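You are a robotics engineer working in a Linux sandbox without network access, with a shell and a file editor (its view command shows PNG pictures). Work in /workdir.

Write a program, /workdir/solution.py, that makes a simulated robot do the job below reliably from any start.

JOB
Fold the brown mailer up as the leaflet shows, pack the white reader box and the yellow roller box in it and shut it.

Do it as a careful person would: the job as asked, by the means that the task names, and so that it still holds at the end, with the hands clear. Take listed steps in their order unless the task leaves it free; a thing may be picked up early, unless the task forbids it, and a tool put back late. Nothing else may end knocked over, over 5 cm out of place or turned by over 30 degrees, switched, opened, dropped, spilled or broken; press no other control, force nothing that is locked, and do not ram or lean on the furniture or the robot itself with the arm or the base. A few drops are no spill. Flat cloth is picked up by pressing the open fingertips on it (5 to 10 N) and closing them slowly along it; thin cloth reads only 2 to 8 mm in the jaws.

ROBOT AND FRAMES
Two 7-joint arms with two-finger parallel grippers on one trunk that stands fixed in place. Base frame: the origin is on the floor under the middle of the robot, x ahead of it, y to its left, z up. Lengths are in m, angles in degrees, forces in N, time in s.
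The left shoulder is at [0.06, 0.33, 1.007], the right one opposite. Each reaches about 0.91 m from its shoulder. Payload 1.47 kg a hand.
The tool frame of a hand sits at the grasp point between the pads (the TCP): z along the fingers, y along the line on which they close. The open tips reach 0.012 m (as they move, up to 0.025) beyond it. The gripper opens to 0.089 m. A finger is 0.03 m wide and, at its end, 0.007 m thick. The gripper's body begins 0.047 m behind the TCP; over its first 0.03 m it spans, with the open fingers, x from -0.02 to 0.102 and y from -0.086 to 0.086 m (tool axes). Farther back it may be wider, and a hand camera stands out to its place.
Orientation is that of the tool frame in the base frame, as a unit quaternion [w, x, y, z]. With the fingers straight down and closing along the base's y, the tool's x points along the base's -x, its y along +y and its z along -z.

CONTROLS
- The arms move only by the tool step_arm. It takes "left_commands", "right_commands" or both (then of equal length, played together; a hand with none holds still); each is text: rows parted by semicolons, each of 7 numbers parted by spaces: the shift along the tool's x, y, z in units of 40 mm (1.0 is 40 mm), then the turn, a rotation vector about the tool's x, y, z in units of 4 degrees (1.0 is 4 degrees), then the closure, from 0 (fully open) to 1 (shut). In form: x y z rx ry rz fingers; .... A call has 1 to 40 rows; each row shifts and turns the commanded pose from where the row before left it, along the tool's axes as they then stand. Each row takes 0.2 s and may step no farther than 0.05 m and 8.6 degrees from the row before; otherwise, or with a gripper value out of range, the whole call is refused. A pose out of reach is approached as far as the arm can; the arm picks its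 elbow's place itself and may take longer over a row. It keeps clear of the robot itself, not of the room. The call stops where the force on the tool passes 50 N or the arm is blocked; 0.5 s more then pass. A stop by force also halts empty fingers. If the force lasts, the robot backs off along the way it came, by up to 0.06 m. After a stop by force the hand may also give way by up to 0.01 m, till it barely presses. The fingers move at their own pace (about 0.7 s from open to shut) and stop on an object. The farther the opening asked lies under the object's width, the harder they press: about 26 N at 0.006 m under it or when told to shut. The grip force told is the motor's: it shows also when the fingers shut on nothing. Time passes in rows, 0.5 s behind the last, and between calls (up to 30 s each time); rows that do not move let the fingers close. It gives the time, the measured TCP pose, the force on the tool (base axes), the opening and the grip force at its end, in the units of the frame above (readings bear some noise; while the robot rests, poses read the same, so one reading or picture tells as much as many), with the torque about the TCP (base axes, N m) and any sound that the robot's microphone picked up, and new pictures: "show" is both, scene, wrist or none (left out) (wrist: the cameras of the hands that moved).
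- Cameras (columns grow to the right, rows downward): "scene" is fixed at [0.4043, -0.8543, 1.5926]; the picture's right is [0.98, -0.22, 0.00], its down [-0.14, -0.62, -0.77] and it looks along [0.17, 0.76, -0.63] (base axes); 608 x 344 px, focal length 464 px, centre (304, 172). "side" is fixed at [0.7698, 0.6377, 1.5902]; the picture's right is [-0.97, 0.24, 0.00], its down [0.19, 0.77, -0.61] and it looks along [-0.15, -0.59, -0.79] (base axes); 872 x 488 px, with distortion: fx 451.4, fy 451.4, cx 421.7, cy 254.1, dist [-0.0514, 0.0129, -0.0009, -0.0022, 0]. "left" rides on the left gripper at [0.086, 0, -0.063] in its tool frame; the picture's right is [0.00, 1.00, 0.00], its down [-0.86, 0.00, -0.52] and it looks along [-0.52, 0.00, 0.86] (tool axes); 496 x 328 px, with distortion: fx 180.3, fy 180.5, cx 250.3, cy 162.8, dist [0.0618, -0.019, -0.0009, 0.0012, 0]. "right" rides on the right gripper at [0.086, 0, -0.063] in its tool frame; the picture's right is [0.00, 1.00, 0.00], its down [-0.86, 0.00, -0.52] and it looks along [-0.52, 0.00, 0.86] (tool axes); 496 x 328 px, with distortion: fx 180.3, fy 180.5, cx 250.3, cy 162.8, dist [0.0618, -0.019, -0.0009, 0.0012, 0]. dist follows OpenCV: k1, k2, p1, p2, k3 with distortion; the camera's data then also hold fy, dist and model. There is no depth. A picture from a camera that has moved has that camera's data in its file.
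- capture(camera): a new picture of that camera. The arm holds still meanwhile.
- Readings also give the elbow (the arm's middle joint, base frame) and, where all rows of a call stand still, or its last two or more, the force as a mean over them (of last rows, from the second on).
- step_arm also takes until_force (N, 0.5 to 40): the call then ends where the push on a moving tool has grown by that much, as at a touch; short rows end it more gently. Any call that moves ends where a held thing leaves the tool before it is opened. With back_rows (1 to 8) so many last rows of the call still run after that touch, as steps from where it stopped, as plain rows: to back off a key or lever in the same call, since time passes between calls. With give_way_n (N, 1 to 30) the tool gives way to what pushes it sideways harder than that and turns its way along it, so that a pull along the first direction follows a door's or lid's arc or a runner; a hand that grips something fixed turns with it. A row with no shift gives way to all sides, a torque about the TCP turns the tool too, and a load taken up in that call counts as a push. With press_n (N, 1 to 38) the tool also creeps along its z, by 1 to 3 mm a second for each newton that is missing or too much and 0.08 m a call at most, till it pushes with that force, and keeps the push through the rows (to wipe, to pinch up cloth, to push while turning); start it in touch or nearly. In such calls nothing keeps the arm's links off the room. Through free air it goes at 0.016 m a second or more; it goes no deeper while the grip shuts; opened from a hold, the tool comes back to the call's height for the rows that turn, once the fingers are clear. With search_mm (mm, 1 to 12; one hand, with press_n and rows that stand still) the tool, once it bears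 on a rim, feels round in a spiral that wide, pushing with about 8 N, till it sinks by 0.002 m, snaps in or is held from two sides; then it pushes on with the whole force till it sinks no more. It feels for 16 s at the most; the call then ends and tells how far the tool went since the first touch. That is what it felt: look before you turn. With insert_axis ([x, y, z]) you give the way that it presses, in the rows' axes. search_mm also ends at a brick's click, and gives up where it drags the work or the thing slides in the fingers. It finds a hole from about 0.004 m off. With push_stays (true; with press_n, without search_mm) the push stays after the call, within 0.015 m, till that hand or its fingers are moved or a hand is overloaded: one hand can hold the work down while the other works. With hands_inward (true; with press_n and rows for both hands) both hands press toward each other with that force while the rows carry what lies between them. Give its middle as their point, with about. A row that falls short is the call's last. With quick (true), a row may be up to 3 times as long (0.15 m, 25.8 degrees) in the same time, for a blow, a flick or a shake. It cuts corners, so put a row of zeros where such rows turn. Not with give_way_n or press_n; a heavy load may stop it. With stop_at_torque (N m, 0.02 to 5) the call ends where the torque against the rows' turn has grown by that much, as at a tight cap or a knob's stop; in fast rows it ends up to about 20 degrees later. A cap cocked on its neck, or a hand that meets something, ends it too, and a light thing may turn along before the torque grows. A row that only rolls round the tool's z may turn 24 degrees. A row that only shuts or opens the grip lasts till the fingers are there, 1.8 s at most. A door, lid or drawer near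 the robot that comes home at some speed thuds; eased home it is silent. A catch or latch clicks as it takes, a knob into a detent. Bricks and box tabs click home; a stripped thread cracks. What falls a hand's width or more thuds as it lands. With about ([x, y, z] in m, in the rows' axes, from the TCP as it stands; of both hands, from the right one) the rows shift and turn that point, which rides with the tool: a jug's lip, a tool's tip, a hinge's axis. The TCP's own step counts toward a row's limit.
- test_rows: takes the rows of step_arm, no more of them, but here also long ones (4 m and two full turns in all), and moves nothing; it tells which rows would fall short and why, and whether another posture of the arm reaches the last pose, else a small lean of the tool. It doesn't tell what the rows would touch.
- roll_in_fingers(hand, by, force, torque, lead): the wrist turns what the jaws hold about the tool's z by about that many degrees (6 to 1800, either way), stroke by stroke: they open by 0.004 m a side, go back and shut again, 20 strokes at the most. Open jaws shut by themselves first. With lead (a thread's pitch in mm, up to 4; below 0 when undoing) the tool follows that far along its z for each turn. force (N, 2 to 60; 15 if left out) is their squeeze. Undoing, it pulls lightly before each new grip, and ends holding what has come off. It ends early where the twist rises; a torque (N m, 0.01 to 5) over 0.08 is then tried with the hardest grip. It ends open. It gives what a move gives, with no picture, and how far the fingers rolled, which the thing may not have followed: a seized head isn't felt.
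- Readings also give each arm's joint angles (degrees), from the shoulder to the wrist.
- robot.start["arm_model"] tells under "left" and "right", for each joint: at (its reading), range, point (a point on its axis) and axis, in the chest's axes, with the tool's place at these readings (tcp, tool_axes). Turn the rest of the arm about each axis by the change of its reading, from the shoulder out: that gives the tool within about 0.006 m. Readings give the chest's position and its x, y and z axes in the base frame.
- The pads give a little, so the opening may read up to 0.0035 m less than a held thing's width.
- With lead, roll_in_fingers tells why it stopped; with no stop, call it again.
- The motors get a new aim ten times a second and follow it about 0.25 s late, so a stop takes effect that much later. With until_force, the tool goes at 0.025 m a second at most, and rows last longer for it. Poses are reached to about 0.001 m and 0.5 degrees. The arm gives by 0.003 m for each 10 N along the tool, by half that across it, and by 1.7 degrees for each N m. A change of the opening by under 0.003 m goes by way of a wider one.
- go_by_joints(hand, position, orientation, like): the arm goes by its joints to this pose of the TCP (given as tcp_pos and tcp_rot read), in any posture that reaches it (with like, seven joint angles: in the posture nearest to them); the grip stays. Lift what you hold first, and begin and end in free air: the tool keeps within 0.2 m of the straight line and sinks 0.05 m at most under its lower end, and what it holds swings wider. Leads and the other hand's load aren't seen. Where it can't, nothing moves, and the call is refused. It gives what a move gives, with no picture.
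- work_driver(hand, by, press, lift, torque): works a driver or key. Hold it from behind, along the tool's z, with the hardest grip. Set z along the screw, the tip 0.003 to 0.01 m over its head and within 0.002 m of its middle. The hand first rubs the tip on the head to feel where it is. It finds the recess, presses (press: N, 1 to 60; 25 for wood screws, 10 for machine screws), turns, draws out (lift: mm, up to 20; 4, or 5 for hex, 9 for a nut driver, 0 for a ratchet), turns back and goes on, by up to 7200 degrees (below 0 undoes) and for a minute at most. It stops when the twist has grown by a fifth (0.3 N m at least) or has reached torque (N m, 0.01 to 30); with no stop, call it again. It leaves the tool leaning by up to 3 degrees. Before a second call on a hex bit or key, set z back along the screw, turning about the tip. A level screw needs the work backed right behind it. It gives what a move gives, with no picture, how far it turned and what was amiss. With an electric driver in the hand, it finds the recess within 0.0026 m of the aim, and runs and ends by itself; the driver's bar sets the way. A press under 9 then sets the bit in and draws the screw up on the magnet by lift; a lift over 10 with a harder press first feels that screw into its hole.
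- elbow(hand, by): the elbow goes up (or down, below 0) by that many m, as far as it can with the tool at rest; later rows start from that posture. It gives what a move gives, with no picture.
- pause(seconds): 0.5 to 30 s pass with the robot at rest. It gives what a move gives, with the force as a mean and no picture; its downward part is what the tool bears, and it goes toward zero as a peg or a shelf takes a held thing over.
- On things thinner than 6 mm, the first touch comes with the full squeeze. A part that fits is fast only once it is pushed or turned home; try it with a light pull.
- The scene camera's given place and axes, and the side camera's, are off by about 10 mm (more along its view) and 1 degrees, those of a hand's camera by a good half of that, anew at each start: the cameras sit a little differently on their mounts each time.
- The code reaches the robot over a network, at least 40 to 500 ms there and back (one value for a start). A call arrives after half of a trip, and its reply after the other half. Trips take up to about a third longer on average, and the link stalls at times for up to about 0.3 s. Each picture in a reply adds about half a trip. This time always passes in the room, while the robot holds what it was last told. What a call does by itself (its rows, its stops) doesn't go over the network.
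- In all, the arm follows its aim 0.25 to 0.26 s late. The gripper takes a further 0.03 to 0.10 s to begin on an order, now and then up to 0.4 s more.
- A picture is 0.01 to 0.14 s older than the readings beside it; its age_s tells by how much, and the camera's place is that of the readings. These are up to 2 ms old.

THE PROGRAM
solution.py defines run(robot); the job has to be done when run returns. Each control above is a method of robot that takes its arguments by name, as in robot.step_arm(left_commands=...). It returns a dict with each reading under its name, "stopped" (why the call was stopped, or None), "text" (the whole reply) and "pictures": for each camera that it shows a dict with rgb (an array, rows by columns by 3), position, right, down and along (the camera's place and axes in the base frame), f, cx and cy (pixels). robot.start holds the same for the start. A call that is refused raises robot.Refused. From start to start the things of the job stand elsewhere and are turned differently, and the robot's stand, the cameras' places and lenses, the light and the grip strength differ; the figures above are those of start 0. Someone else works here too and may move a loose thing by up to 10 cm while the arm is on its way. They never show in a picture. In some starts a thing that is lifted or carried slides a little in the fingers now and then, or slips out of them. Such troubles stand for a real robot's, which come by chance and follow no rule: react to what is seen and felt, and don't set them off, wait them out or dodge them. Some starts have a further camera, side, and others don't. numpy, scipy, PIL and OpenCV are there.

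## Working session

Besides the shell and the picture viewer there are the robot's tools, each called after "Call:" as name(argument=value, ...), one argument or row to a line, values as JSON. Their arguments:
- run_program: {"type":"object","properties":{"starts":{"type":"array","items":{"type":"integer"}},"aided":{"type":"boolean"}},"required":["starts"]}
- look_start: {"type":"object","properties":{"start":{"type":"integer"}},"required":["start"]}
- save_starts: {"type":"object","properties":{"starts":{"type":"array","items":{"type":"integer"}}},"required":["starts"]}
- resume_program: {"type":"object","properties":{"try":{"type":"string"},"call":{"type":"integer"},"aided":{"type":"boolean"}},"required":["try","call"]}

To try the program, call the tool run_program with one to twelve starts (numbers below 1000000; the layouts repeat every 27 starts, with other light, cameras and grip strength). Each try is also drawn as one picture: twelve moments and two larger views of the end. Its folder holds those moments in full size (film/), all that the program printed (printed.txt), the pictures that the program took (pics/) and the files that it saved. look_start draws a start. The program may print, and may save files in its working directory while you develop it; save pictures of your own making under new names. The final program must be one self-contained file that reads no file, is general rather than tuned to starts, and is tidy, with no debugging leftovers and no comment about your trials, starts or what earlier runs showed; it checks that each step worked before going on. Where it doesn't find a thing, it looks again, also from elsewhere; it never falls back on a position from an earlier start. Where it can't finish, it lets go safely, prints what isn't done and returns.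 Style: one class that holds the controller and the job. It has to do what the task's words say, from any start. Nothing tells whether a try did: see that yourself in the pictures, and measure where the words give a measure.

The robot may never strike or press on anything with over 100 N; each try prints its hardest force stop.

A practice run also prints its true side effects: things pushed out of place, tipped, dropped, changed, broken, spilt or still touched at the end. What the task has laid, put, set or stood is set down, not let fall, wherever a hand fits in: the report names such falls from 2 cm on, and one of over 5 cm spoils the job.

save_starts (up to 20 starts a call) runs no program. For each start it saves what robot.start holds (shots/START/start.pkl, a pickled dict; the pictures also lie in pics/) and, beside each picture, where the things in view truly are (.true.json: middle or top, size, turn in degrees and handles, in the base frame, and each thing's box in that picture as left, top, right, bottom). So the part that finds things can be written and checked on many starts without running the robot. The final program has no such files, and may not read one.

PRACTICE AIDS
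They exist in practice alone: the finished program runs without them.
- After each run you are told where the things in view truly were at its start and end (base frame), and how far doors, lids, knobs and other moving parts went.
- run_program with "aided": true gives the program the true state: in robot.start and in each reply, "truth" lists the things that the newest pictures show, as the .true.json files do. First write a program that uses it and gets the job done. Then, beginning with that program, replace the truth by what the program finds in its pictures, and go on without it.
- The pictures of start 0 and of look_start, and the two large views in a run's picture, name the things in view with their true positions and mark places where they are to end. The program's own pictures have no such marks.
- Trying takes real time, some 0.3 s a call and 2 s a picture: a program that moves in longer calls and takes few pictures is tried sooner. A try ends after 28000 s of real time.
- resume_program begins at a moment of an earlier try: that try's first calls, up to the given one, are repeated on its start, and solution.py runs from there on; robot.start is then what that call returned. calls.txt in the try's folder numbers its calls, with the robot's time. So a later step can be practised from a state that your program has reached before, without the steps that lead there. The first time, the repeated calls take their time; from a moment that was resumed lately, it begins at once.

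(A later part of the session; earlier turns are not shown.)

```bash
cd /workdir; cat src/30_search.py; sed -n 205,262p runs/066_start1016/log.txt | cut -c1-330
```

```text
    @staticmethod
    def ascend(merit, pose, steps, turning):
        """Shift and turn a pose (x, y and yaw) for as long as its merit grows, in ever smaller steps."""
        best = merit(pose)
        for step in steps:
            for _ in range(8):
                trials = pose + step * np.vstack([np.eye(3), -np.eye(3)]) * (1, 1, turning)
                merits = [merit(trial) for trial in trials]
                if max(merits) <= best:
                    break
                best, pose = max(merits), trials[int(np.argmax(merits))]
        return pose

    def climb(self, views, state):
        """The state with the place at which the model covers the most card."""
        def moved(pose):
            return dict(state, x=pose[0], y=pose[1], yaw=pose[2])

        start = np.array([state['x'], state['y'], state['yaw']])
        return moved(self.ascend(lambda pose: self.overlap(views, moved(pose)), start, (48, 24, 12, 6), 0.25))

    def guesses(self, views, expected, folded):
        """States from which a fit may begin, the likeliest first."""
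        for search in (False, True):
            state = self.climb(views, expected) if search else expected
            for name in folded:
                state = max((dict(state, **{name: angle}) for angle in np.arange(0, 121, 6)),
                            key=lambda trial: self.overlap(views, trial) - 4 * abs(trial[name] - expected[name]))
            yield state
            for name in folded:
                for step in (-7, 7):
                    yield dict(state, **{name: state[name] + step})
            if folded and not search:
                yield expected

    def look(self, *folded):
        """Find the mailer again from where the hands are, and measure the named panels. Tells whether it has moved."""
        views, expected = self.shots(RIGHT, LEFT), self.state()
        spread = {name: 8 if name in folded else 0.1 if name == 'base' else 2 for name in PANELS}
        spread.update(x=8, y=8, yaw=3)
        best, state = 0.45, None
        for guess in self.guesses(views, expected, folded):
            fitted, quality = self.fit(views, guess, spread)
            merit = quality - min(0.004 * sum(abs(fitted[name] - expected[name]) for name in folded), 0.1)
            if merit > best + 0.02:
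                best, state = merit, fitted
            if best > 0.82:
                break
        if state is None:
            raise RuntimeError('the mailer does not look as it should')
        self.adopt(state)
        shift = np.hypot(state['x'] - expected['x'], state['y'] - expected['y'])
        return shift > 5 or abs(state['yaw'] - expected['yaw']) > 2.5

    def check(self, **least):
        """Measure panels, named with underscores, and make sure that each is folded at least so far."""
        least = {name.replace('_', ' '): angle for name, angle in least.items()}
        self.look(*least)
        for name, angle in least.items():
            if self.angle[name] < angle:
                raise RuntimeError('the %s stands at only %.0f degrees' % (name, self.angle[name]))

    def survey(self):
        """Look at the bench from four sides. Finds the flat blank, and by it how the cameras sit on their mounts."""
        for middle, rise in (((450, 0), 0), ((480, 0), 50), ((450, 120), 30), ((450, -120), 30)):
            self.set_frame(middle, -90)
            views = []
            for u, v, z, camera in ((170, 20, 300, -90), (170, 120, 300, -180), (130, 60, 250, 90), (110, 60, 190, 0)):
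                stations = {side: self.at((u, v, z + rise), downward(camera), side=side) for side in HAND}
                if views:
                    self.move({side: [station] for side, station in stations.items()})
                else:
                    for side, station in stations.items():
                        self.swing(side, station)
                views += self.shots(RIGHT, LEFT)
            self.mount = {hand: np.zeros(6) for hand in HAND.values()}
            state = self.find_blank(views)
            if state:
                state, quality = self.fit(views, state, dict(x=30, y=30, yaw=10), True, (20, 14, 10, 6, 4, 3, 2, 2))
                if quality > 0.88:
                    self.adopt(state)
                    return views
        raise RuntimeError('no flat blank is in sight')

    def bare(self, view):
        """Pixels that show the bench or the mailer."""
        return view['bench'] | view['card'] & (self.silhouette(view, self.state(), 5) > 0)

    def clear_ground(self, views, grid):
        """Where some view shows bench or mailer, so that nothing stands there."""
        return np.max([self.sample(self.bare(view), self.project(view, grid)) for view in views], 0)

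    def find_box(self, name, views):
        """Middle, yaw and size, as it lies, of one of the things to pack, or None."""
        colour, share, (length, width, height) = (GOODS[name][key] for key in ('colour', 'share', 'size'))
        best, box = GOODS[name]['match'], None
        for size, handicap in (((length, width, height), 0), ((length, height, width), 0.1)):
            grid = self.bench_grid(2, size[2] / 2)
            clear = self.clear_ground(views, grid)
            own, pale, lit, dark = np.sum([[self.sample(mask, self.project(view, grid)) for mask in (
                view[colour], view[colour] | view['white'], ~view['dark'], view['dark'])] for view in views], 0)
            own, pale = np.array([own / share, pale / 0.7]) / np.maximum(lit + 0.5 * dark, 0.5)
            for yaw in range(0, 180, 5):
                core, near, far, beyond = (self.rectangle(np.array(size[:2]) + margin, yaw) for margin in (0, 4, 20, 34))
                core, ring, surroundings = (part / part.sum() for part in (core, far - near, beyond - far))
                likeness = np.minimum(cv2.filter2D(own, -1, core), cv2.filter2D(pale, -1, core))
                score = cv2.filter2D(clear, -1, ring - core) + np.minimum(likeness, 1)
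                score -= np.maximum(cv2.filter2D(np.minimum(pale, 1), -1, surroundings) - 0.2, 0)
                cell = np.unravel_index(score.argmax(), score.shape)
                if score[cell] - handicap > best:
                    best, box = score[cell] - handicap, dict(middle=grid[cell], yaw=yaw, size=size)
        return box and self.fit_box(views, colour, box)

    def fit_box(self, views, colour, box):
        """Shift and turn a box till its silhouettes cover the most of its colour and the least of the ground."""
        corners = (np.mgrid[:2, :2, :2].reshape(3, -1).T - 0.5) * box['size']
        evidence = [np.where(view[colour], 1, np.where(self.bare(view), -1, 0.5 * view['white'])) for view in views]

        def cover(pose):
            total = 0
            for view, weights in zip(views, evidence):
                pixels = self.project(view, (*pose[:2], box['middle'][2]) + corners @ yawed(pose[2]).T)
                mask = np.zeros(weights.shape, np.uint8)
                cv2.fillConvexPoly(mask, cv2.convexHull(np.int32(pixels * 8)), 1, shift=3)
                total += weights[mask > 0].sum()
            return total

        x, y, yaw = self.ascend(cover, np.array([*box['middle'][:2], box['yaw']]), (4, 2, 1), 1)
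        return dict(box, middle=np.array([x, y, box['middle'][2]]), yaw=yaw)

    @staticmethod
    def rectangle(size, yaw):
        """A turned rectangle on a grid of 2 mm."""
        cells = np.moveaxis(np.mgrid[-60:61:2, -60:61:2], 0, -1) @ yawed(yaw)[:2, :2]
        return np.clip((size / 2 - np.abs(cells)) / 2 + 0.5, 0, 1).prod(-1).astype(np.float32)
 432.4 release:897 R [ 95.1 -19.6  34.5] 38 F[ 0.2 -0.4 -0.9] L [-192.4  -62.5  208.8] 22 F[ 0.   0.  -0.8] G0,0 rfe90 rwt82 riw97 row90 rbe90 fw90 bw86 llw1 liw98 lfe90
 434.1 release:902 R [ 94.2 -46.4 122.9] 38 F[0.2 0.2 1.1] L [-192.3  -62.5  208.8] 22 F[-0.9  0.   0.8] G0,0 rwt82 rfe90 riw97 row90 rbe90 fw90 bw86 llw1 lwt82
 435.8 release:904 R [202.    4.3 210.9] 38 F[-0.7 -0.2  0.5] L [-192.1  -62.3  208.9] 22 F[-0.4  0.1  0.7] G0,0 llw1 rwt82 lwt82 lfe90 row90 low90 riw97 liw98 rbe90 rfe90
== STAGE 11 pack the white reader box 435.8
  GRASP (1, np.float64(148.0), 12, 0)
 437.0 pick_up:1362 R [201.4   4.2 210.8] 38 F[-0.3 -0.1  0.3] L [-253.2  -72.6  208.2] 22 F[ 0.5 -0.2  0. ] G0,0 rwt82 llw1 row90 riw97 rbe90 rfe90 lwt82
 438.3 pick_up:1363 R [280.6  16.9 211.5] 38 F[0.2 0.2 0.7] L [-252.7  -72.4  208.2] 22 F[ 0.2  0.6 -0.2] G0,0 llw1 lwt82 rwt82 lfe90 low90 liw98 row90 lbe90
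 441.8 pick_up:1365 R [230.  301.4  97.1] 89 F[-0.2 -0.1  0.5] L [-253.1  -72.5  208.1] 22 F[-0.1  0.2 -0.1] G0,0 llw1 lwt82 lfe90 low90 liw98 lbe90
  BOX white reader box {'middle': array([ 760., -212.,  749.]), 'yaw': np.float64(151.0), 'size': (56, 40, 18)} [0.76, -0.212, 0.749] 151.0
 447.8 pick_up:1374 R [228.9 302.1  29.1] 58 F[-0.2  0.7  0.2] L [-253.1  -72.6  208.2] 22 F[-0.4 -0.7 -0.2] G0,0 llw1 lwt82 lfe90 low90 liw98 lbe90
 449.4 pick_up:1375 R [228.9 301.7   5.9] 58 F[ 0.1 -0.3  0.2] L [-253.1  -72.5  208.1] 22 F[ 0.2 -0.7 -0.3] G0,0 llw1 lwt82 lfe90 low90 liw98 lbe90
 451.3 pick_up:1377 R [227.8 301.1   7.6] 39 F[-0.3  0.8 -0.1] L [-253.1  -72.5  208.1] 22 F[ 0.5 -0.2  0. ] G25,0 llw1 lwt82 lfe90 low90 liw98 lbe90
 452.6 pick_up:1378 R [226.5 301.   47.9] 39 F[-0.1  0.6 -1.2] L [-253.2  -72.4  208.1] 22 F[-0.4  0.1 -0.2] G24,0 llw1 lwt82 lfe90 low90 liw98 lbe90
 457.4 pack:1440 R [29.4 -8.9 92.6] 39 F[ 0.2  0.1 -1.1] L [-253.   -72.5  208.1] 22 F[-0.1  0.5  1.1] G25,0 rwt82 fw90 riw97 rfe90 row90 bw86 rbe90 lwt82 liw98
  LOOK pack:1441 q0.96 err [ 0.2 -0.1] 0.4 at 501 64 -99.6 tilt 0 lid-2/0 rwt85/82 lwt85/82 liw95/98
 459.7 set_down:1396 R [27.9  2.9 21.4] 39 F[0.2 0.3 0.2] L [-251.5  -71.8  208.2] 22 F[-0.5  0.2 -0.8] G26,0 rwt82 fw90 riw97 rfe90 row90 bw86 rbe90 lwt82 liw98 low90 lfe90
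 461.3 set_down:1397 R [27.5  2.9  9.2] 39 F[-0.3 -1.6  0.8] L [-251.5  -71.9  208.2] 22 F[-0.4 -0.3  0.6] G25,0 fw90 riw97 bw86 row90 rfe90 rwt82 rbe90 liw98 low90 lfe90 lwt82 
   !! stopped in row 1 (right hand): the force on the tool changed by as much as was asked; the commanded pose now lies on the row's line, as far along as the tool got
 463.6 set_down:1398 R [ 28.1   2.3 121.4] 50 F[-0.1  1.  -0.4] L [-251.6  -71.8  208.1] 22 F[-0.1 -0.7  0.8] G0,0 rwt82 riw97 fw90 bw86 row90 rfe90 rbe90 lwt82 llw1
 464.9 pack:1443 R [ 27.5  20.5 190.6] 89 F[0.3 0.6 0.5] L [-251.5  -71.9  208.2] 22 F[-0.4  0.6  1.1] G0,0 rwt82 llw1 bw86 riw97 rbe90 row90 lwt82 fw90 rfe90
  BOX white reader box {'middle': array([501.,  36., 749.]), 'yaw': np.float64(170.0), 'size': (56, 40, 18)} [0.499, 0.036, 0.752] 170.0
 472.3 pack:1445 R [262.6  12.8 208.2] 89 F[1.1 0.1 0. ] L [-251.7  -71.9  208.1] 22 F[-0.9 -0.7  0.3] G0,0 rwt82 llw1 bw86 riw97 rbe90 row90 lwt82 fw90 rfe90 lfe90
== STAGE 12 pack the yellow roller box 472.3
  GRASP (-1, np.float64(157.0), 20, 0)
 473.3 pick_up:1362 R [262.4  13.2 208.5] 89 F[0.7 0.5 0.5] L [-251.6  -71.8  208.2] 22 F[0.3 0.8 0.1] G0,0 llw1 rwt82 lwt82 row90 rbe90 riw97 rfe90 lfe90
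 474.2 pick_up:1363 R [262.6  13.2 208.5] 89 F[-0.3 -0.   0.2] L [-271.9  -75.7  208.3] 22 F[ 0.7 -0.1 -0.2] G0,0 rwt82 llw1 row90 rbe90 riw97 lwt82 rfe90
 483.3 pick_up:1365 R [262.4  13.2 208.5] 89 F[-0.4 -0.9 -0.6] L [-260.9  300.5   94.7] 89 F[0.1 0.7 0.8] G0,0 rwt82 row90 rbe90 riw97 rfe90
  BOX yellow roller box {'middle': array([841., 272., 749.]), 'yaw': np.float64(156.0), 'size': (78, 30, 18)} [0.84, 0.272, 0.749] -24.0
 490.1 pick_up:1374 R [262.6  13.2 208.5] 89 F[-0.3 -0.   0.3] L [-262.   300.3   28.5] 48 F[-0.6  0.5  0.6] G0,0 rwt82 row90 rbe90 riw97 rfe90
 492.5 pick_up:1375 R [262.4  13.2 208.5] 89 F[ 0.1 -0.3  0.4] L [-262.   299.8    5.5] 48 F[-0.5  1.1  1.3] G0,0 rwt82 row90 rbe90 riw97 rfe90
 494.3 pick_up:1377 R [262.5  13.2 208.5] 89 F[ 0.3 -0.6  0.9] L [-261.7  300.     5.4] 30 F[-1.2  1.2  3.4] G0,23 rwt82 row90 rbe90 riw97 rfe90
 495.8 pick_up:1378 R [262.4  13.2 208.5] 89 F[ 0.2  0.4 -0.2] L [-262.3  300.3   46.6] 30 F[-0.   0.1 -0.2] G0,23 rwt82 row90 rbe90 riw97 rfe90
 499.4 pack:1440 R [262.4  13.3 208.5] 89 F[-0.5  0.  -0.3] L [-302.2  190.5   49.4] 30 F[ 0.2 -0.7 -0.5] G0,24 rwt82 llw1 row90 rbe90 riw97 rfe90 
   !! left hand out of reach, approached as far as the arm can: row 14 (row 14: the arm is stretched; short by 0.003 m and 4.0 degrees)
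 500.3 pack:1440 R [262.3  13.3 208.5] 89 F[ 0.6 -0.2  0.8] L [-302.8  189.6   48.9] 30 F[-0.1 -0.9 -0.6] G0,24 rwt82 llw1 row90 rbe90 riw97 rfe90 
   !! left hand out of reach, approached as far as the arm can: row 1 (row 1: the arm is stretched; short by 0.009 m and 7.0 degrees)
  LOOK pack:1441 q0.86 err [ 0.6 -0.6] 0.4 at 500 64 -99.6 tilt 0 rwt85/82
 505.1 set_down:1396 R [261.7  14.  208.9] 89 F[-0.5 -0.7 -0.1] L [-25.1   4.2  27.2] 30 F[-1.8 -4.6 11.8] G0,23 rwt82 llw1 row90 rbe90 riw97 rfe90 lbe90 low90 lwt82 liw97 lfe90 bw86 fw90
 506.1 set_down:1397 R [261.5  14.2 208.8] 89 F[-0.1 -0.9 -0.1] L [-25.1   3.8  27.5] 30 F[-1.8 -1.2  2.4] G0,24 lbe90 low90 lwt82 liw97 lfe90 llw1 bw86 fw90 rwt82 
   !! stopped in row 1 (left hand): the force on the tool changed by as much as was asked; the commanded pose now lies on the row's line, as far along as the tool got
 508.4 set_down:1398 R [261.6  14.3 208.7] 89 F[0.4 0.6 0.1] L [-24.7   2.3 138.2] 40 F[-0.4  0.8  0.4] G0,0 llw1 lwt83 lbe90 low90 liw97 lfe90 rwt82 bw86 rbe90
 509.6 pack:1443 R [261.5  14.2 208.6] 89 F[0.6 0.6 0.2] L [-26.4  20.5 187.5] 88 F[-0.1  0.9 -0.5] G0,0 llw1 lwt83 lbe90 rwt82 low90 liw97 lfe90 rbe90 row90
  BOX yellow roller box {'middle': array([508.,  88., 749.]), 'yaw': np.float64(170.0), 'size': (78, 30, 18)} [0.507, 0.088, 0.749] -10.0
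 517.7 pack:1445 R [261.6  14.3 208.7] 89 F[0.2 0.2 0.5] L [-252.5  -69.7  209.9] 88 F[ 0.2 -0.5  1. ] G0,0 llw1 lwt83 lbe90 rwt82 low90 liw97 lfe90 rbe90 row90 riw97 rfe90 bw86
== STAGE 13 fold the tuck flap 517.7
 524.6 hold_side_wall:937 R [261.5  14.3 208.7] 89 F[-0.6  0.2  0.1] L [-192.3  -63.3  208.7] 88 F[ 0.5 -0.1  0.3] G0,0 rwt82 rbe90 row90 riw97 rfe90 llw1 bw86
  LOOK hold_side_wall:938 q0.93 err [-0.1 -0.1] -0.3 at 452 -39 -100.3 tilt 0 lid-2/0 rwt85/82
 529.5 hold_side_wall:939 R [152.   46.6 208.7] 89 F[-0.2 -0.1  0.1] L [-96.1 -21.8  42.2] 10 F[-0.4 -0.5  3.6] G0,26 rwt82 rbe90 row90 riw97 rfe90 llw1 bw86 lwt83 lfe90 liw97 low90 lbe90 fw90
 531.5 hold_side_wall:942 R [152.   46.4 208.8] 89 F[-0.5  0.2  0.6] L [-95.9 -21.7  41.9] 10 F[-2.   0.4 17.9] G0,26 lwt83 lfe90 liw97 low90 lbe90 fw90 llw1 bw86 rwt82
 536.9 fold_tuck_flap:1462 R [202.4   6.5 210.3] 89 F[-0.4 -0.6  0. ] L [-95.8 -21.7  42. ] 10 F[-1.9 -0.9 17.4] G0,26 lwt83 lfe90 liw97 low90 lbe90 fw90 llw1 bw86 riw97
  LOOK fold_tuck_flap:1463 q0.90 err [0.7 0.3] -0.6 at 452 -39 -100.6 tilt 0 liw95/97
 540.0 fold_tuck_flap:1465 R [211.5  65.3 200.2] 89 F[0.  0.4 0. ] L [-95.5 -22.5  41.9] 10 F[-2.  -0.4 17.6] G0,25 lwt83 lfe90 liw97 low90 lbe90 fw90 llw1 bw86 riw97
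 543.0 fold_tuck_flap:1466 R [ 66.3  65.4 199.4] 3 F[-1.4  0.5  0. ] L [-95.4 -22.4  41.9] 10 F[-1.8 -0.5 17.1] G24,26 lwt83 lfe90 liw97 low90 lbe90 tf-2 fw90 llw1 lid2 bw86 rwt82
 546.7 fold_tuck_flap:1468 R [ 66.6  37.  164.4] 3 F[ 2.1 -1.9  2.5] L [-95.4 -22.3  41.9] 10 F[-2.1 -0.9 16.9] G23,26 lwt83 lfe90 liw97 low90 rlw-11 lbe90 tf108 fw90 lid2 llw1 rwt82 rbe90
 550.6 fold_tuck_flap:1470 R [200.6  50.3 195.1] 0 F[-0.  -0.3  1.1] L [-95.3 -22.3  41.8] 10 F[-2.7 -1.2 19.2] G22,26 lwt83 lfe90 liw97 low90 lbe90 fw90 llw1 bw86 lid1 tf54 riw97
 553.7 fold_tuck_flap:1473 R [202.3   7.7 210.4] 0 F[ 0.3 -0.3  0.6] L [-95.3 -22.3  41.8] 10 F[ 0.   0.  17.8] G21,26 lwt83 lfe90 liw97 low90 lbe90 fw90 llw1 bw86 lid1 tf54 riw97
== STAGE 14 fold the right wing 553.7
 558.1 fold_wing:1488 R [202.3   7.9 210.4] 0 F[-0.2  0.4  0. ] L [-95.3 -22.3  41.8] 10 F[-1.4 -1.1 18.5] G21,25 lwt83 lfe90 liw97 low90 lbe90 fw90 llw1 bw86 lid1 tf54 riw97
```

View /workdir/runs/066_start1016/film.png

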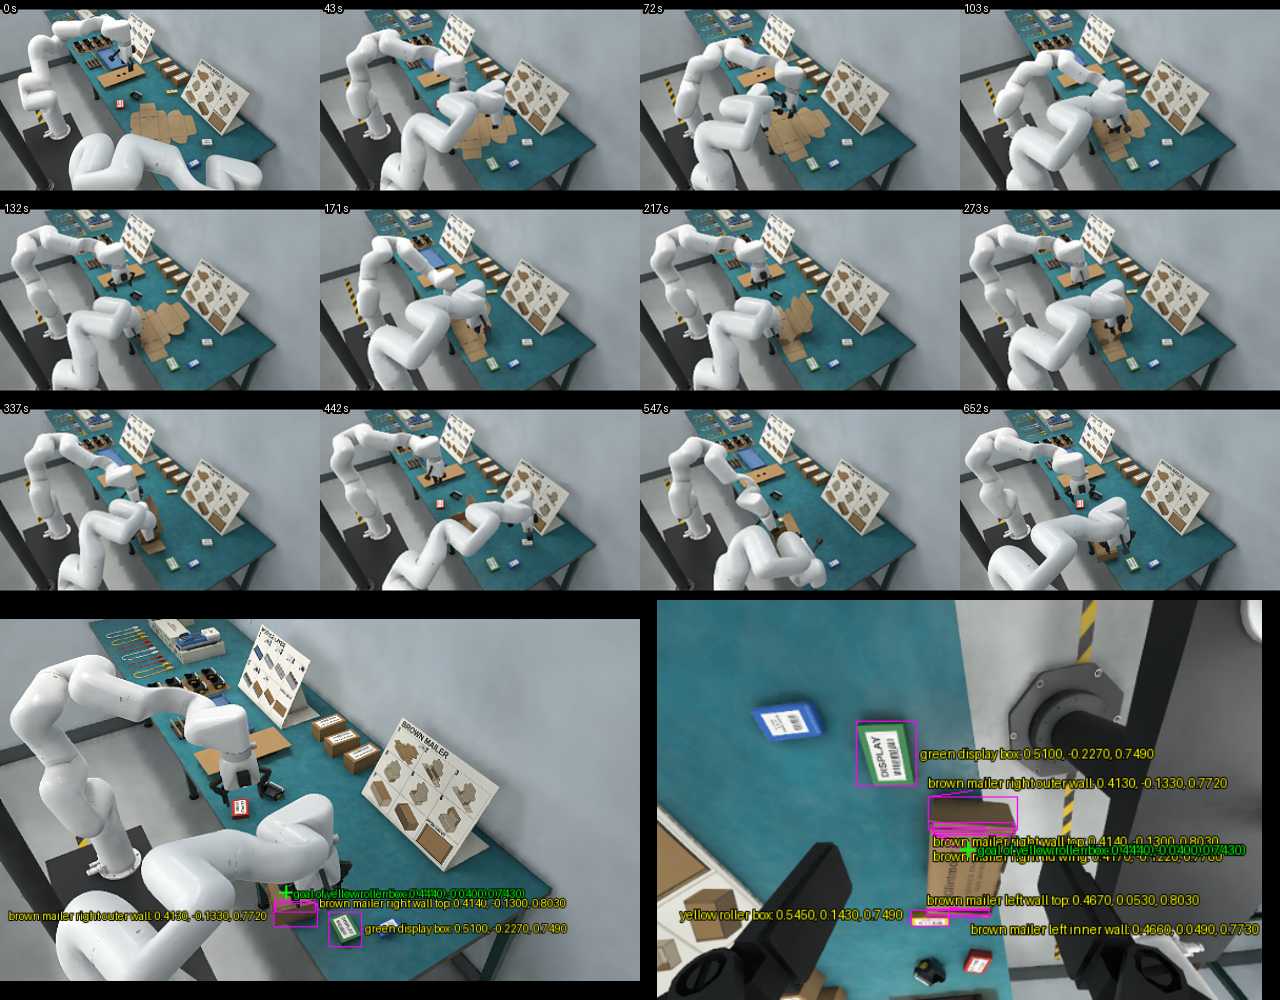

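```bash
cd /workdir; grep -B1 "out of reach" runs/06[3-6]*/log.txt | cut -c1-260 | head -60; grep -n -A12 "out of reach" runs/066_start1016/raw.txt | head -50 | cut -c1-300
```

```text
runs/066_start1016/log.txt- 499.4 pack:1440 R [262.4  13.3 208.5] 89 F[-0.5  0.  -0.3] L [-302.2  190.5   49.4] 30 F[ 0.2 -0.7 -0.5] G0,24 rwt82 llw1 row90 rbe90 riw97 rfe90 
runs/066_start1016/log.txt:   !! left hand out of reach, approached as far as the arm can: row 14 (row 14: the arm is stretched; short by 0.003 m and 4.0 degrees)
runs/066_start1016/log.txt- 500.3 pack:1440 R [262.3  13.3 208.5] 89 F[ 0.6 -0.2  0.8] L [-302.8  189.6   48.9] 30 F[-0.1 -0.9 -0.6] G0,24 rwt82 llw1 row90 rbe90 riw97 rfe90 
runs/066_start1016/log.txt:   !! left hand out of reach, approached as far as the arm can: row 1 (row 1: the arm is stretched; short by 0.009 m and 7.0 degrees)
--
runs/066_start1017/log.txt- 579.8 fold_wing:1491 R [ 95.5 -22.   43. ] 10 F[ 0.9 -1.2 16.8] L [-195.8   67.5  162.6] 0 F[ 0.2  0.7 -0.2] G28,23 rwt93 rfe90 row90 riw88 rbe90 rlw81 fw90 bw90 lid-1 tf55 liw98 lwt81 llw1 
runs/066_start1017/log.txt:   !! left hand out of reach, approached as far as the arm can: row 9 (row 9: the arm is stretched; short by 0.018 m and 7.0 degrees)
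3813:left hand out of reach, approached as far as the arm can: row 14 (row 14: the arm is stretched; short by 0.003 m and 4.0 degrees)
3814-right_tcp_pos: [0.4703, -0.1971, 0.9605]
3815-right_tcp_rot: [0.002, 0.3, 0.954, 0.0]
3816-right_force: [0.1, 0.5, -0.3]
3817-right_moment: [0.0, 0.0, 0.02]
3818-right_opening: 0.089
3819-right_grip_force: 0.1
3820-right_joint angles: [21.7, -6.9, -3.6, 125.6, -0.6, 61.1, -126.7]
3821-right_elbow: [0.0787, -0.3282, 1.3065]
3822-left joints allow a turn about the tool's z of: [240.0, -120.0]
3823-chest position: [-0.0001, -0.0, 1.0069]
3824-chest axes: [[1.0, 0.0, 0.0], [0.0, 1.0, 0.0], [0.0, 0.0, 1.0]]
3825-500.3 pack:1440 clock: 500.3
--
3834:left hand out of reach, approached as far as the arm can: row 1 (row 1: the arm is stretched; short by 0.009 m and 7.0 degrees)
3835-right_tcp_pos: [0.4703, -0.197, 0.9605]
3836-right_tcp_rot: [0.002, 0.3, 0.954, 0.0]
3837-right_force: [-0.3, -0.6, 0.8]
3838-right_moment: [-0.04, 0.0, -0.01]
3839-right_opening: 0.089
3840-right_grip_force: 0.1
3841-right_joint angles: [21.7, -6.9, -3.6, 125.6, -0.6, 61.1, -126.7]
3842-right_elbow: [0.0787, -0.3282, 1.3065]
3843-left joints allow a turn about the tool's z of: [240.0, -120.0]
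3844-chest position: [-0.0001, -0.0, 1.0069]
3845-chest axes: [[1.0, 0.0, 0.0], [0.0, 1.0, 0.0], [0.0, 0.0, 1.0]]
3846-505.1 set_down:1396 clock: 505.1
```

```bash
cd /workdir; cat src/50_fold.py
```

```text
    # ---------------------------------------------------------------- taking and giving up holds

    def bearing(self, side):
        """Bearing of the hand's camera: 0 is outward, away from the other arm, and 90 straight ahead."""
        x, y, _ = self.aim[side][1][:, 0]
        return np.degrees(np.arctan2(x, -side * y))

    def station(self, side, camera, out=200):
        """Waypoint high up beside the mailer, from where the hand sees it. The camera cannot face its own shoulder."""
        if -125 < camera < -20:
            camera = -125 if camera < -65 else -20
        return self.at((out, -30, 210), downward(camera), self.closure[side], side=side, place=(*self.origin[:2], -90))

    def park(self, side, out=200):
        self.move({side: [self.station(side, self.bearing(side), out)]})

    def ready(self, side, camera):
        """Go to the station with the camera on a bearing."""
        if np.linalg.norm(self.aim[side][0] - self.station(side, camera)[0]) > 80:
            self.park(side)
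        self.swing(side, self.station(side, camera))

    def release(self, side):
        """Stop pressing, open the jaws a little, back out along the fingers and go to the station."""
        position, axes = self.pose(side)
        if self.opening(side) > JAWS * (1 - self.closure[side]) + 1.2:
            width = min(self.opening(side) + 28, JAWS)
            self.move({side: [(position, axes, self.closure[side])] + [(position, axes, closure_for(width))] * 2})
            if self.opening(side) < width - 14:
                self.move({side: [(position, axes, closure_for(min(width + 10, JAWS)))] * 4})
        if position[2] < BENCH + 200:
            way = np.array([0, 0, 1]) if self.holds[side] == 'flat' else -axes[:, 2]
            self.move({side: [(position + back * way, axes, self.closure[side]) for back in (0, 85)]})
        self.holds[side] = None
        self.park(side)

    def check_grip(self, side, what, least=1.2, most=6.5):
        if not least < self.opening(side) < most:
            raise RuntimeError('the %s hand does not hold the %s' % (HAND[side], what))

    def hold_flat(self, point, axes, closure, newtons, want=None):
        """Pin the card to the bench with both fingertips of the left hand."""
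        height = 6.5 + 15 * abs(axes[2, 0]) + (JAWS * (1 - closure) / 2 + 4.6) * abs(axes[2, 1])
        self.move({LEFT: [self.at((*point, height + rise), axes, closure) for rise in (60, 40, 25, 12, 5, 0)]})
        self.press(LEFT, newtons, 8, want)
        self.holds[LEFT], self.angle['base'] = 'flat', 0

    def on_front_wall(self, side, radius, closure, angle=75):
        return self.at((50, -WALL_V - radius * cosd(angle), HINGE_Z + radius * sind(angle)),
                       downward(0, 90 - angle, -90), closure, side=side)

    def hold_front_wall(self, side, newtons):
        """Grip the raised front wall from above, and press the mailer down by it."""
        if self.holds[side] != 'front wall':
            self.ready(side, 0)
            self.look()
            angle = np.clip(self.angle['front wall'], 60, 90)
            self.move({side: [self.on_front_wall(side, radius, 0.55, angle) for radius in (120, 90, 60, 40, 18)]
                       + [self.on_front_wall(side, 18, closure) for closure in (0.8, 1, 1)]})
            self.check_grip(side, 'front wall')
            self.holds[side], self.angle['front wall'] = 'front wall', 75
        if newtons:
            self.press(side, newtons)

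    def hold_side_wall(self, side):
        """Grip a finished side wall from above, and press the mailer down by it."""
        if self.holds[side] != 'side wall':
            self.ready(side, -90)
            self.look()
            self.move({side: [self.at((RIM_U, -22 - 0.3 * (z - 42), z), downward(-90, 18, -90), closure, side=side)
                              for z, closure in ((110, 0.7), (80, 0.7), (60, 0.7), (42, 0.7), (42, 1), (42, 1))]})
            self.check_grip(side, 'side wall', 6, 14)
            self.press(side, 18)
            self.holds[side] = 'side wall'

    # ---------------------------------------------------------------- front and back wall

    def lift_front_edge(self):
        """Push against the blank's front edge with the narrow side of the fingers, and lift it by friction."""
        def at_edge(out, z):
            return self.at((35, -WALL_V - out, z), downward(90, 1, 90), 1, NARROW)

        self.move({RIGHT: [at_edge(out, z) for out, z in ((74, 60), (72, 15), (69, 6), (66, 1.2))]})
        self.settle(RIGHT, 0.4, NARROW)
        self.push(RIGHT, 15, (0, 1, 0), [self.here(RIGHT)] * 7)
        radius = -WALL_V - self.tip(RIGHT, NARROW)[1]
        if abs(radius - 60) > 7:
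            raise RuntimeError('the finger missed the front edge')
        self.strokes(RIGHT, [at_edge(*swung(angle, min(radius, 61) - 9 + angle / 14))
                             for angle in (*range(3, 25, 3), *range(28, 57, 4))], [at_edge(*swung(56, 70))])
        self.move({RIGHT: [at_edge(90, 90)]})

    def fold_front_wall(self):
        """Lift the front wall by its edge, then get under it and bend it far over, so that it stays up."""
        def behind(angle, radius, u=80, lean=None):
            out, height = swung(angle, radius)
            lean = lean or np.interp(angle, [115, 150], [35, 17])
            return self.at((u, -WALL_V - out, height), downward(90, lean, -90), 1, NARROW)

        self.ready(LEFT, 90)
        self.ready(RIGHT, 90)
        self.move({LEFT: [self.at((-15, 24, 130), downward(90, 15, 90), 0)],
                   RIGHT: [self.at((60, -130, 130), downward(90))]})
        if self.look('front wall') and self.angle['front wall'] < 5:
            self.place_blank()
            return self.fold_front_wall()
        self.hold_flat((-15, 24), downward(90, 20, 90), 0, 38, (0, 6))
        self.look()
        for _ in range(4):
            if self.angle['front wall'] >= 16:
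                break
            self.lift_front_edge()
            self.look('front wall')
        else:
            raise RuntimeError('the finger keeps slipping off the front edge')
        self.strokes(RIGHT, [behind(30, 82, 50, 15), behind(15, 76)]
                     + [behind(angle, 52) for angle in (*range(20, 141, 10), 149)],
                     [behind(angle, 54) for angle in range(135, 70, -15)] + [behind(75, 92)])
        self.angle['front wall'] = 75
        self.ready(RIGHT, 0)
        self.check(front_wall=62)

    def start_back_crease(self):
        """Pin the back wall and swing the base up by the front wall and down again, which leaves the lid raised."""
        def swinging(angle):
            grip = self.turned(self.on_front_wall(RIGHT, 18, 1), (0, WALL_V, HINGE_Z), (-1, 0, 0), angle)
            crease = 0, WALL_V - 2 * WALL_V * cosd(angle), HINGE_Z + 2 * WALL_V * sind(angle)
            return self.turned(grip, crease, (1, 0, 0), 0.5 * angle)

        if not self.holds[LEFT]:
            self.ready(LEFT, 90)
            self.ready(RIGHT, 0)
            self.look('base', 'back wall')
            if self.angle['back wall'] >= 14:
                return
        self.move({LEFT: [self.here(LEFT, (0, 0, 30))]})
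        self.hold_flat((-30, 92), downward(90, 18, 90), 0, 30)
        self.hold_front_wall(RIGHT, 0)
        self.strokes(RIGHT, [swinging(angle) for angle in range(2, 59, 4)], [swinging(angle) for angle in (50, 42, 34, 27)])
        self.release(LEFT)
        self.move({RIGHT: [swinging(angle) for angle in range(24, -1, -4)]})
        self.angle['back wall'] = 20
        self.ready(LEFT, 0)
        self.check(back_wall=14)

    def fold_back_wall(self):
        """Pin the left side flap, reach under the raised lid and bend the back wall far over with it."""
        low, high = sideways((0.77, 0, 0.64), (-1, 0, 0)), sideways((0.88, 0.15, 0.45), (-0.3, 0, 1))

        def behind(angle, radius, u, axes):
            out, height = swung(angle, radius)
            return self.at(touching((u, WALL_V + out, height), (0, -sind(angle), cosd(angle)), axes)
                           + CARD / 2 * np.array([0, -sind(angle), cosd(angle)]), axes)

        def over(angle):
            axes = blend(high, downward(180, 28, 45), np.interp(angle, [95, 135], [0, 1]))
            return behind(angle, np.interp(angle, [75, 95, 115, 135, 145], [180, 150, 100, 60, 52]), 62, axes)

        self.ready(LEFT, 0)
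        if not self.holds[RIGHT]:
            self.look('base', 'back wall')
        self.hold_flat((-205, 0), downward(180, 5, 180), 0.2, 25, (0, 0))
        self.release(RIGHT)
        self.look()
        self.ready(RIGHT, 150)
        self.strokes(RIGHT, [self.at((u, 228, z), low) for u, z in ((190, 130), (150, 90), (115, 50), (100, 34), (76, 33))],
                     [behind(angle, 182, 66, blend(low, high, min((angle - 18) / 24, 1))) for angle in range(25, 66, 10)]
                     + [over(angle) for angle in (*range(75, 136, 10), 140, 145, 149)],
                     [over(angle) for angle in range(145, 64, -10)] + [self.at((200, 130, 170), high)])
        self.angle['back wall'] = 71
        self.move({RIGHT: [self.station(RIGHT, 180, 230)]})
        self.ready(RIGHT, 0)
        self.release(LEFT)
        self.check(back_wall=60)

    # ---------------------------------------------------------------- ears

    def fold_ear(self, side, end):
        """Sweep an ear of the back wall (end 1) or the front wall (end -1) far in."""
        height = 20 if end > 0 else 16

        def axes(angle):
            if end < 0:
                return downward(0, 12, 0)
            return downward(np.interp(angle, [0, 120], [0, -25]), np.interp(angle, [45, 135], [30, 15]),
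                            np.interp(angle, [60, 150], [0, -70]))

        def behind(angle, shift=(0, 0, 0), lean=None):
            radius = np.interp(angle, [0, 60, 100], [52, 45, 38] if end > 0 else [46, 40, 36])
            lean = lean or (np.interp(angle, [0, 90, 150], [0, 8, 20]) if end > 0 else 15)
            wall = WALL_V + height * sind(lean) / cosd(lean)
            point = EAR_U + radius * cosd(angle), end * (wall - radius * sind(angle)), height
            return self.at(touching(point, (-sind(angle), -end * cosd(angle), 0), axes(angle)) + shift,
                           axes(angle), side=side)

        room = 14 if end > 0 else -30
        self.strokes(side, [behind(0, (u, room, z), 15) for u, z in ((60, 90), (25, 45), (0, 0))],
                     [behind(angle) for angle in (*range(0, 136, 15), 152)],
                     [behind(angle) for angle in (130, 110, 90, 70)] + [behind(70, (45, -5 * end, 70))])

    def fold_ears(self, side):
        if self.holds[side]:
            self.release(side)
        self.ready(side, 0)
        self.hold_front_wall(-side, 15)
        self.look()
        names = HAND[side] + ' front ear', HAND[side] + ' back ear'
        for name, end in zip(names, (-1, 1)):
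            if self.angle[name] < 62:
                self.fold_ear(side, end)
                self.angle[name] = 76
        self.park(side)
        self.check(**{name: 62 for name in names}, back_wall=52)

    # ---------------------------------------------------------------- side walls

    def under_flap(self, side, v, point, lean=35, camera=180, depth=14):
        """Waypoint that sets the fingers' side, so far up from their tips, against a point given by u and z."""
        u, z = point + heading(-lean) * (15 * abs(cosd(camera)) + 11.5 * abs(sind(camera)))
        return self.at((u, v, z), downward(camera, lean, 0), 1, (0, 0, -depth), side)

    @staticmethod
    def flap_end(angle, tilt=0):
        """u and z of the end of a straight side flap, with the mailer tipped up on that side by the tilt."""
        return np.array([-SIDE_U, HINGE_Z]) + 2 * SIDE_U * heading(tilt) + STRIP * heading(tilt + angle)

    def raise_side(self, side):
        """Tip the mailer by its front wall, get a finger under a side flap and bend it up, so that it stays raised."""
        def under(point, lean=35, depth=14):
            return self.under_flap(side, -10, point, lean, 180, depth)

        def lifting(angle):
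            return under(self.flap_end(angle), np.interp(angle, [40, 85], [35, 0]), np.interp(angle, [50, 80], [14, 22]))

        def tipped(tilt):
            return self.turned(self.on_front_wall(-side, 18, 1), (-side * SIDE_U, 0, 0), (0, -side, 0), tilt)

        if self.holds[side]:
            self.release(side)
        self.ready(side, 180)
        self.hold_front_wall(-side, 0)
        self.move({side: [under(np.array([245, 120]))]})
        self.look()
        self.move({-side: [tipped(tilt) for tilt in np.linspace(0, 9, 6)]})
        self.move({side: [under(self.flap_end(0, 9) + gap, depth=28) for gap in ((20, 10), (10, -3), (0, 0))]})
        shares = np.linspace(0.1, 1, 10)
        self.move({side: [under(self.flap_end(40 * share, 9 * (1 - share)), depth=28 - 14 * share) for share in shares],
                   -side: [tipped(9 * (1 - share)) for share in shares]})
        self.strokes(side, [lifting(angle) for angle in range(45, 96, 5)], [lifting(angle) for angle in range(85, 34, -10)]
                     + [under(self.flap_end(35) + (35, 10)), under(np.array([245, 170]))])
        name = HAND[side] + ' outer wall'
        self.angle[name] = 42
        self.check(**{name: 28})

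    def on_ears(self, side, u, v, z, closure):
        return self.at((u, v, z), downward(-90, 9, -90), closure, side=side)

    def straddle_ears(self, side, v, z):
        """Come down astride of the tips of two ears that flare out, draw them in and go on down to a height."""
        high = max(z, 27)
        self.move({side: [self.on_ears(side, 102, v, high + rise, 0.6) for rise in (60, 30, 10, 0)]
                   + [self.on_ears(side, u, v, high, closure) for u, closure in ((100, 0.7), (97, 0.8), (94, 0.9))]
                   + [self.on_ears(side, 91.5, v, height, 0.9) for height in np.linspace(high, z + 1, 3)]})
        self.settle(side, z)

    def pinch_ears(self, side, newtons=0):
        if newtons:
            self.push(side, newtons, (0, 0, -1), [self.here(side, closure=1)] * 3, push_stays=True)
        else:
            self.move({side: [self.here(side, closure=1)] * 2})
        self.check_grip(side, 'ears')
        self.holds[side] = 'ears'

    def drag_ears(self, side):
        """Pull pinched ears down till the fingers stand on the base. An ear that is down already slides in the jaws,
        unless the hand strays out of line with it; so the force grows by steps, and the hand is kept in line."""
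        forces = 0, 14, 25, 33, 38, 38, 38, 38, 38
        for before, newtons in zip(forces, forces[1:]):
            trim = -1.3 * ARM_SHOVE * (newtons - before) * self.axes.T @ self.outward(side)
            trim[0] += 92.5 * side - self.tip(side)[0]
            self.push(side, newtons, (0, 0, -1), [self.here(side, trim * share) for share in (0.3, 0.7, 1, 1, 1)],
                      push_stays=True)
            if self.tip(side)[2] < LANDED + 1.5:
                return
        raise RuntimeError('the %s ears do not come down' % HAND[side])

    def ease_ears(self, side, rise):
        """Let pinched ears come up a little, so that the walls no longer lean inward."""
        u, v, z = self.tip(side) * (side, 1, 1)
        self.move({side: [self.on_ears(side, u, v, height, 1) for height in (z, z + rise / 2)]})
        self.settle(side, z + rise)

    def leave_ears(self, side):
        u, v, z = self.tip(side) * (side, 1, 1)
        self.move({side: [self.on_ears(side, u, v, z + 1, closure) for closure in (self.closure[side], 0.91)]
                   + [self.on_ears(side, 93, v, height, 0.91) for height in np.linspace(z + 2, 50, 4)]
                   + [self.on_ears(side, 96, v, 62, 0.8), self.on_ears(side, 100, v, 110, 0.75)]})
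        self.holds[side] = None
        self.angle.update({HAND[side] + ' front ear': 86, HAND[side] + ' back ear': 82})

    def square_walls(self):
        """Hold the front wall upright and pull the back wall up by the right ears; then the left ears keep them so.

        Neither may lean inward, where it or a wing of the lid would be in the way of the side flaps."""
        if not self.holds[LEFT]:
            self.raise_sunken_flaps()
        self.ready(RIGHT, -90)
        self.hold_front_wall(LEFT, 0)
        self.move({RIGHT: [self.on_ears(RIGHT, 125, -30, 150, 0.6), self.on_ears(RIGHT, 102, 6.5, 110, 0.6)],
                   LEFT: [self.on_front_wall(LEFT, 18, 1, angle) for angle in (80, 85, 91)]})
        self.press(LEFT, 10, 5)
        self.angle.update({'front wall': 91, 'right front ear': 86, 'left front ear': 86})
        self.look('back wall')
        self.straddle_ears(RIGHT, 6.5, min(LANDED + (93.5 - self.angle['back wall']) / EAR_GAIN, 34))
        self.pinch_ears(RIGHT)
        self.drag_ears(RIGHT)
        self.ease_ears(RIGHT, 3.5)
        self.angle.update({'front wall': 90, 'back wall': 88, 'right front ear': 90, 'right back ear': 90,
                           'left back ear': 83, 'right outer wall': 27, 'left outer wall': 32})
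        self.release(LEFT)
        self.ready(LEFT, -90)
        self.move({LEFT: [self.on_ears(LEFT, 110, -50, 140, 0.6), self.on_ears(LEFT, 102, 1, 110, 0.6)]})
        self.check(back_wall=76)
        if self.angle['back wall'] < 86:
            self.pull_up_back_wall()
        else:
            self.straddle_ears(LEFT, 1, LANDED + 3)
            self.press(LEFT, 20)
        self.pinch_ears(LEFT, 22)
        self.leave_ears(RIGHT)
        self.park(RIGHT)
        self.angle.update({'back wall': 88, 'left front ear': 92, 'left back ear': 92, 'left outer wall': 25})
        self.check(back_wall=85)

    def pull_up_back_wall(self):
        """Drag the left ears down too, by what the back wall still lacks, and let the right ones ease both walls."""
        self.straddle_ears(LEFT, 1, LANDED + (92.5 - self.angle['back wall']) / EAR_GAIN)
        self.pinch_ears(LEFT)
        self.move({RIGHT: [self.here(RIGHT, closure=0.91)]})
        self.drag_ears(LEFT)
        self.pinch_ears(RIGHT)
        self.push(LEFT, 20, (0, 0, -1), [self.here(LEFT, closure=0.9)] * 3, push_stays=True)
        self.ease_ears(RIGHT, 3)

    def raise_sunken_flaps(self):
        for side in HAND:
            self.ready(side, 180)
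        self.look('left outer wall', 'right outer wall')
        for side in (LEFT, RIGHT):
            if self.angle[HAND[side] + ' outer wall'] < 30:
                self.raise_side(side)
        if self.holds[RIGHT]:
            self.release(RIGHT)

    def roll_side(self, side):
        """Stand a side flap up, roll it over the ears between the open jaws and push its tabs into their slots."""
        def raising(angle):
            return self.under_flap(side, -30, self.flap_end(angle), np.interp(angle, [40, 80], [35, 0]),
                                   np.interp(angle, [60, 90], [180, 270]), np.interp(angle, [10, 25, 50, 80], [9, 14, 14, 22]))

        def astride(point, width, gap, depth=0.0):
            return self.at((point[0], -30, point[1]), downward(-90), closure_for(width), (0, width / 2 + gap, -depth), side)

        def bending(angle, radius, width, gap, depth=0.0):
            point = np.array([SIDE_U, HINGE_Z + OUTER]) + radius * heading(90 + angle) + 1.25 * heading(angle)
            return astride(point, width, gap, depth)

        def folding(angle, radius):
            point = np.array([SIDE_U - TOP, HINGE_Z + OUTER]) + radius * heading(90 + angle) + 1.25 * heading(angle)
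            return astride(point, 100 - point[0], 0)

        def closing(width, z):
            return self.at((100.5 - width / 2, -30, z), downward(-90), closure_for(width), side=side)

        self.ready(side, 180)
        self.move({side: [self.under_flap(side, -30, np.array([245, 150]))]})
        self.look(HAND[side] + ' outer wall')
        start = np.clip(self.angle[HAND[side] + ' outer wall'], 15, 35) - 5
        self.move({side: [self.shifted(raising(start), (side * out, 0, rise)) for out, rise in ((30, 45), (18, 22))]})
        self.move({side: [raising(angle) for angle in np.linspace(start, 90, 16)]}, until_force=14)
        if self.reading['stopped']:
            raise RuntimeError('the %s flap cannot be stood up' % HAND[side])
        self.clicks = 0
        self.strokes(side, [bending(angle, 47, 0, 11.5, 7.5) for angle in range(5, 46, 5)],
                     [bending(45 + 4.5 * step, 44 + step / 2, 6.5 * step, 6) for step in range(1, 11)],
                     [folding(angle, 48 if angle < 130 else 50) for angle in range(100, 141, 10)]
                     + [closing(42, 20), closing(38, 11)],
                     [closing(*step) for step in ((31, 10), (26, 11), (21, 13), (17, 15), (13, 17), (10, 19))])
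        self.latch(side)
        self.angle.update({HAND[side] + ' ' + name: angle for name, angle in (
            ('outer wall', 90), ('wall top', 85), ('inner wall', 95), ('front ear', 90), ('back ear', 90))})

    def latch(self, side):
        """Drag the rolled wall down between the jaws, and press on its top, till both tabs have clicked."""
        def above(z, closure):
            return self.at((RIM_U, -30, z), downward(-90), closure, side=side)

        for _ in range(3):
            self.move({side: [above(20, 1)] * 2})
            if not 6 < self.opening(side) < 13:
                raise RuntimeError('the %s wall is not rolled in' % HAND[side])
            self.press(side, 34, 10)
            self.move({side: [above(20, 1), above(20, 0.75), above(20, 0.75), above(75, 0.75)]})
            if self.clicks < 2:
                self.move({side: [above(75, 1)] * 2 + [above(RIM_Z + 3, 1)]})
                self.press(side, 25)
                self.move({side: [above(75, 1)]})
            if self.clicks >= 2:
                self.move({side: [self.here(side, (0, -10, 50))]})
                return self.park(side)
            self.move({side: [above(75, 0.7)] * 2 + [above(45, 0.7), above(20, 0.7)]})
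        raise RuntimeError('the tabs of the %s wall did not click' % HAND[side])

    def roll_right_side(self):
        if self.holds[LEFT] != 'ears':
            self.square_walls()
        self.roll_side(RIGHT)

    def roll_left_side(self):
        self.hold_side_wall(RIGHT)
        if self.holds[LEFT]:
            self.leave_ears(LEFT)
        self.roll_side(LEFT)
        self.release(RIGHT)
```

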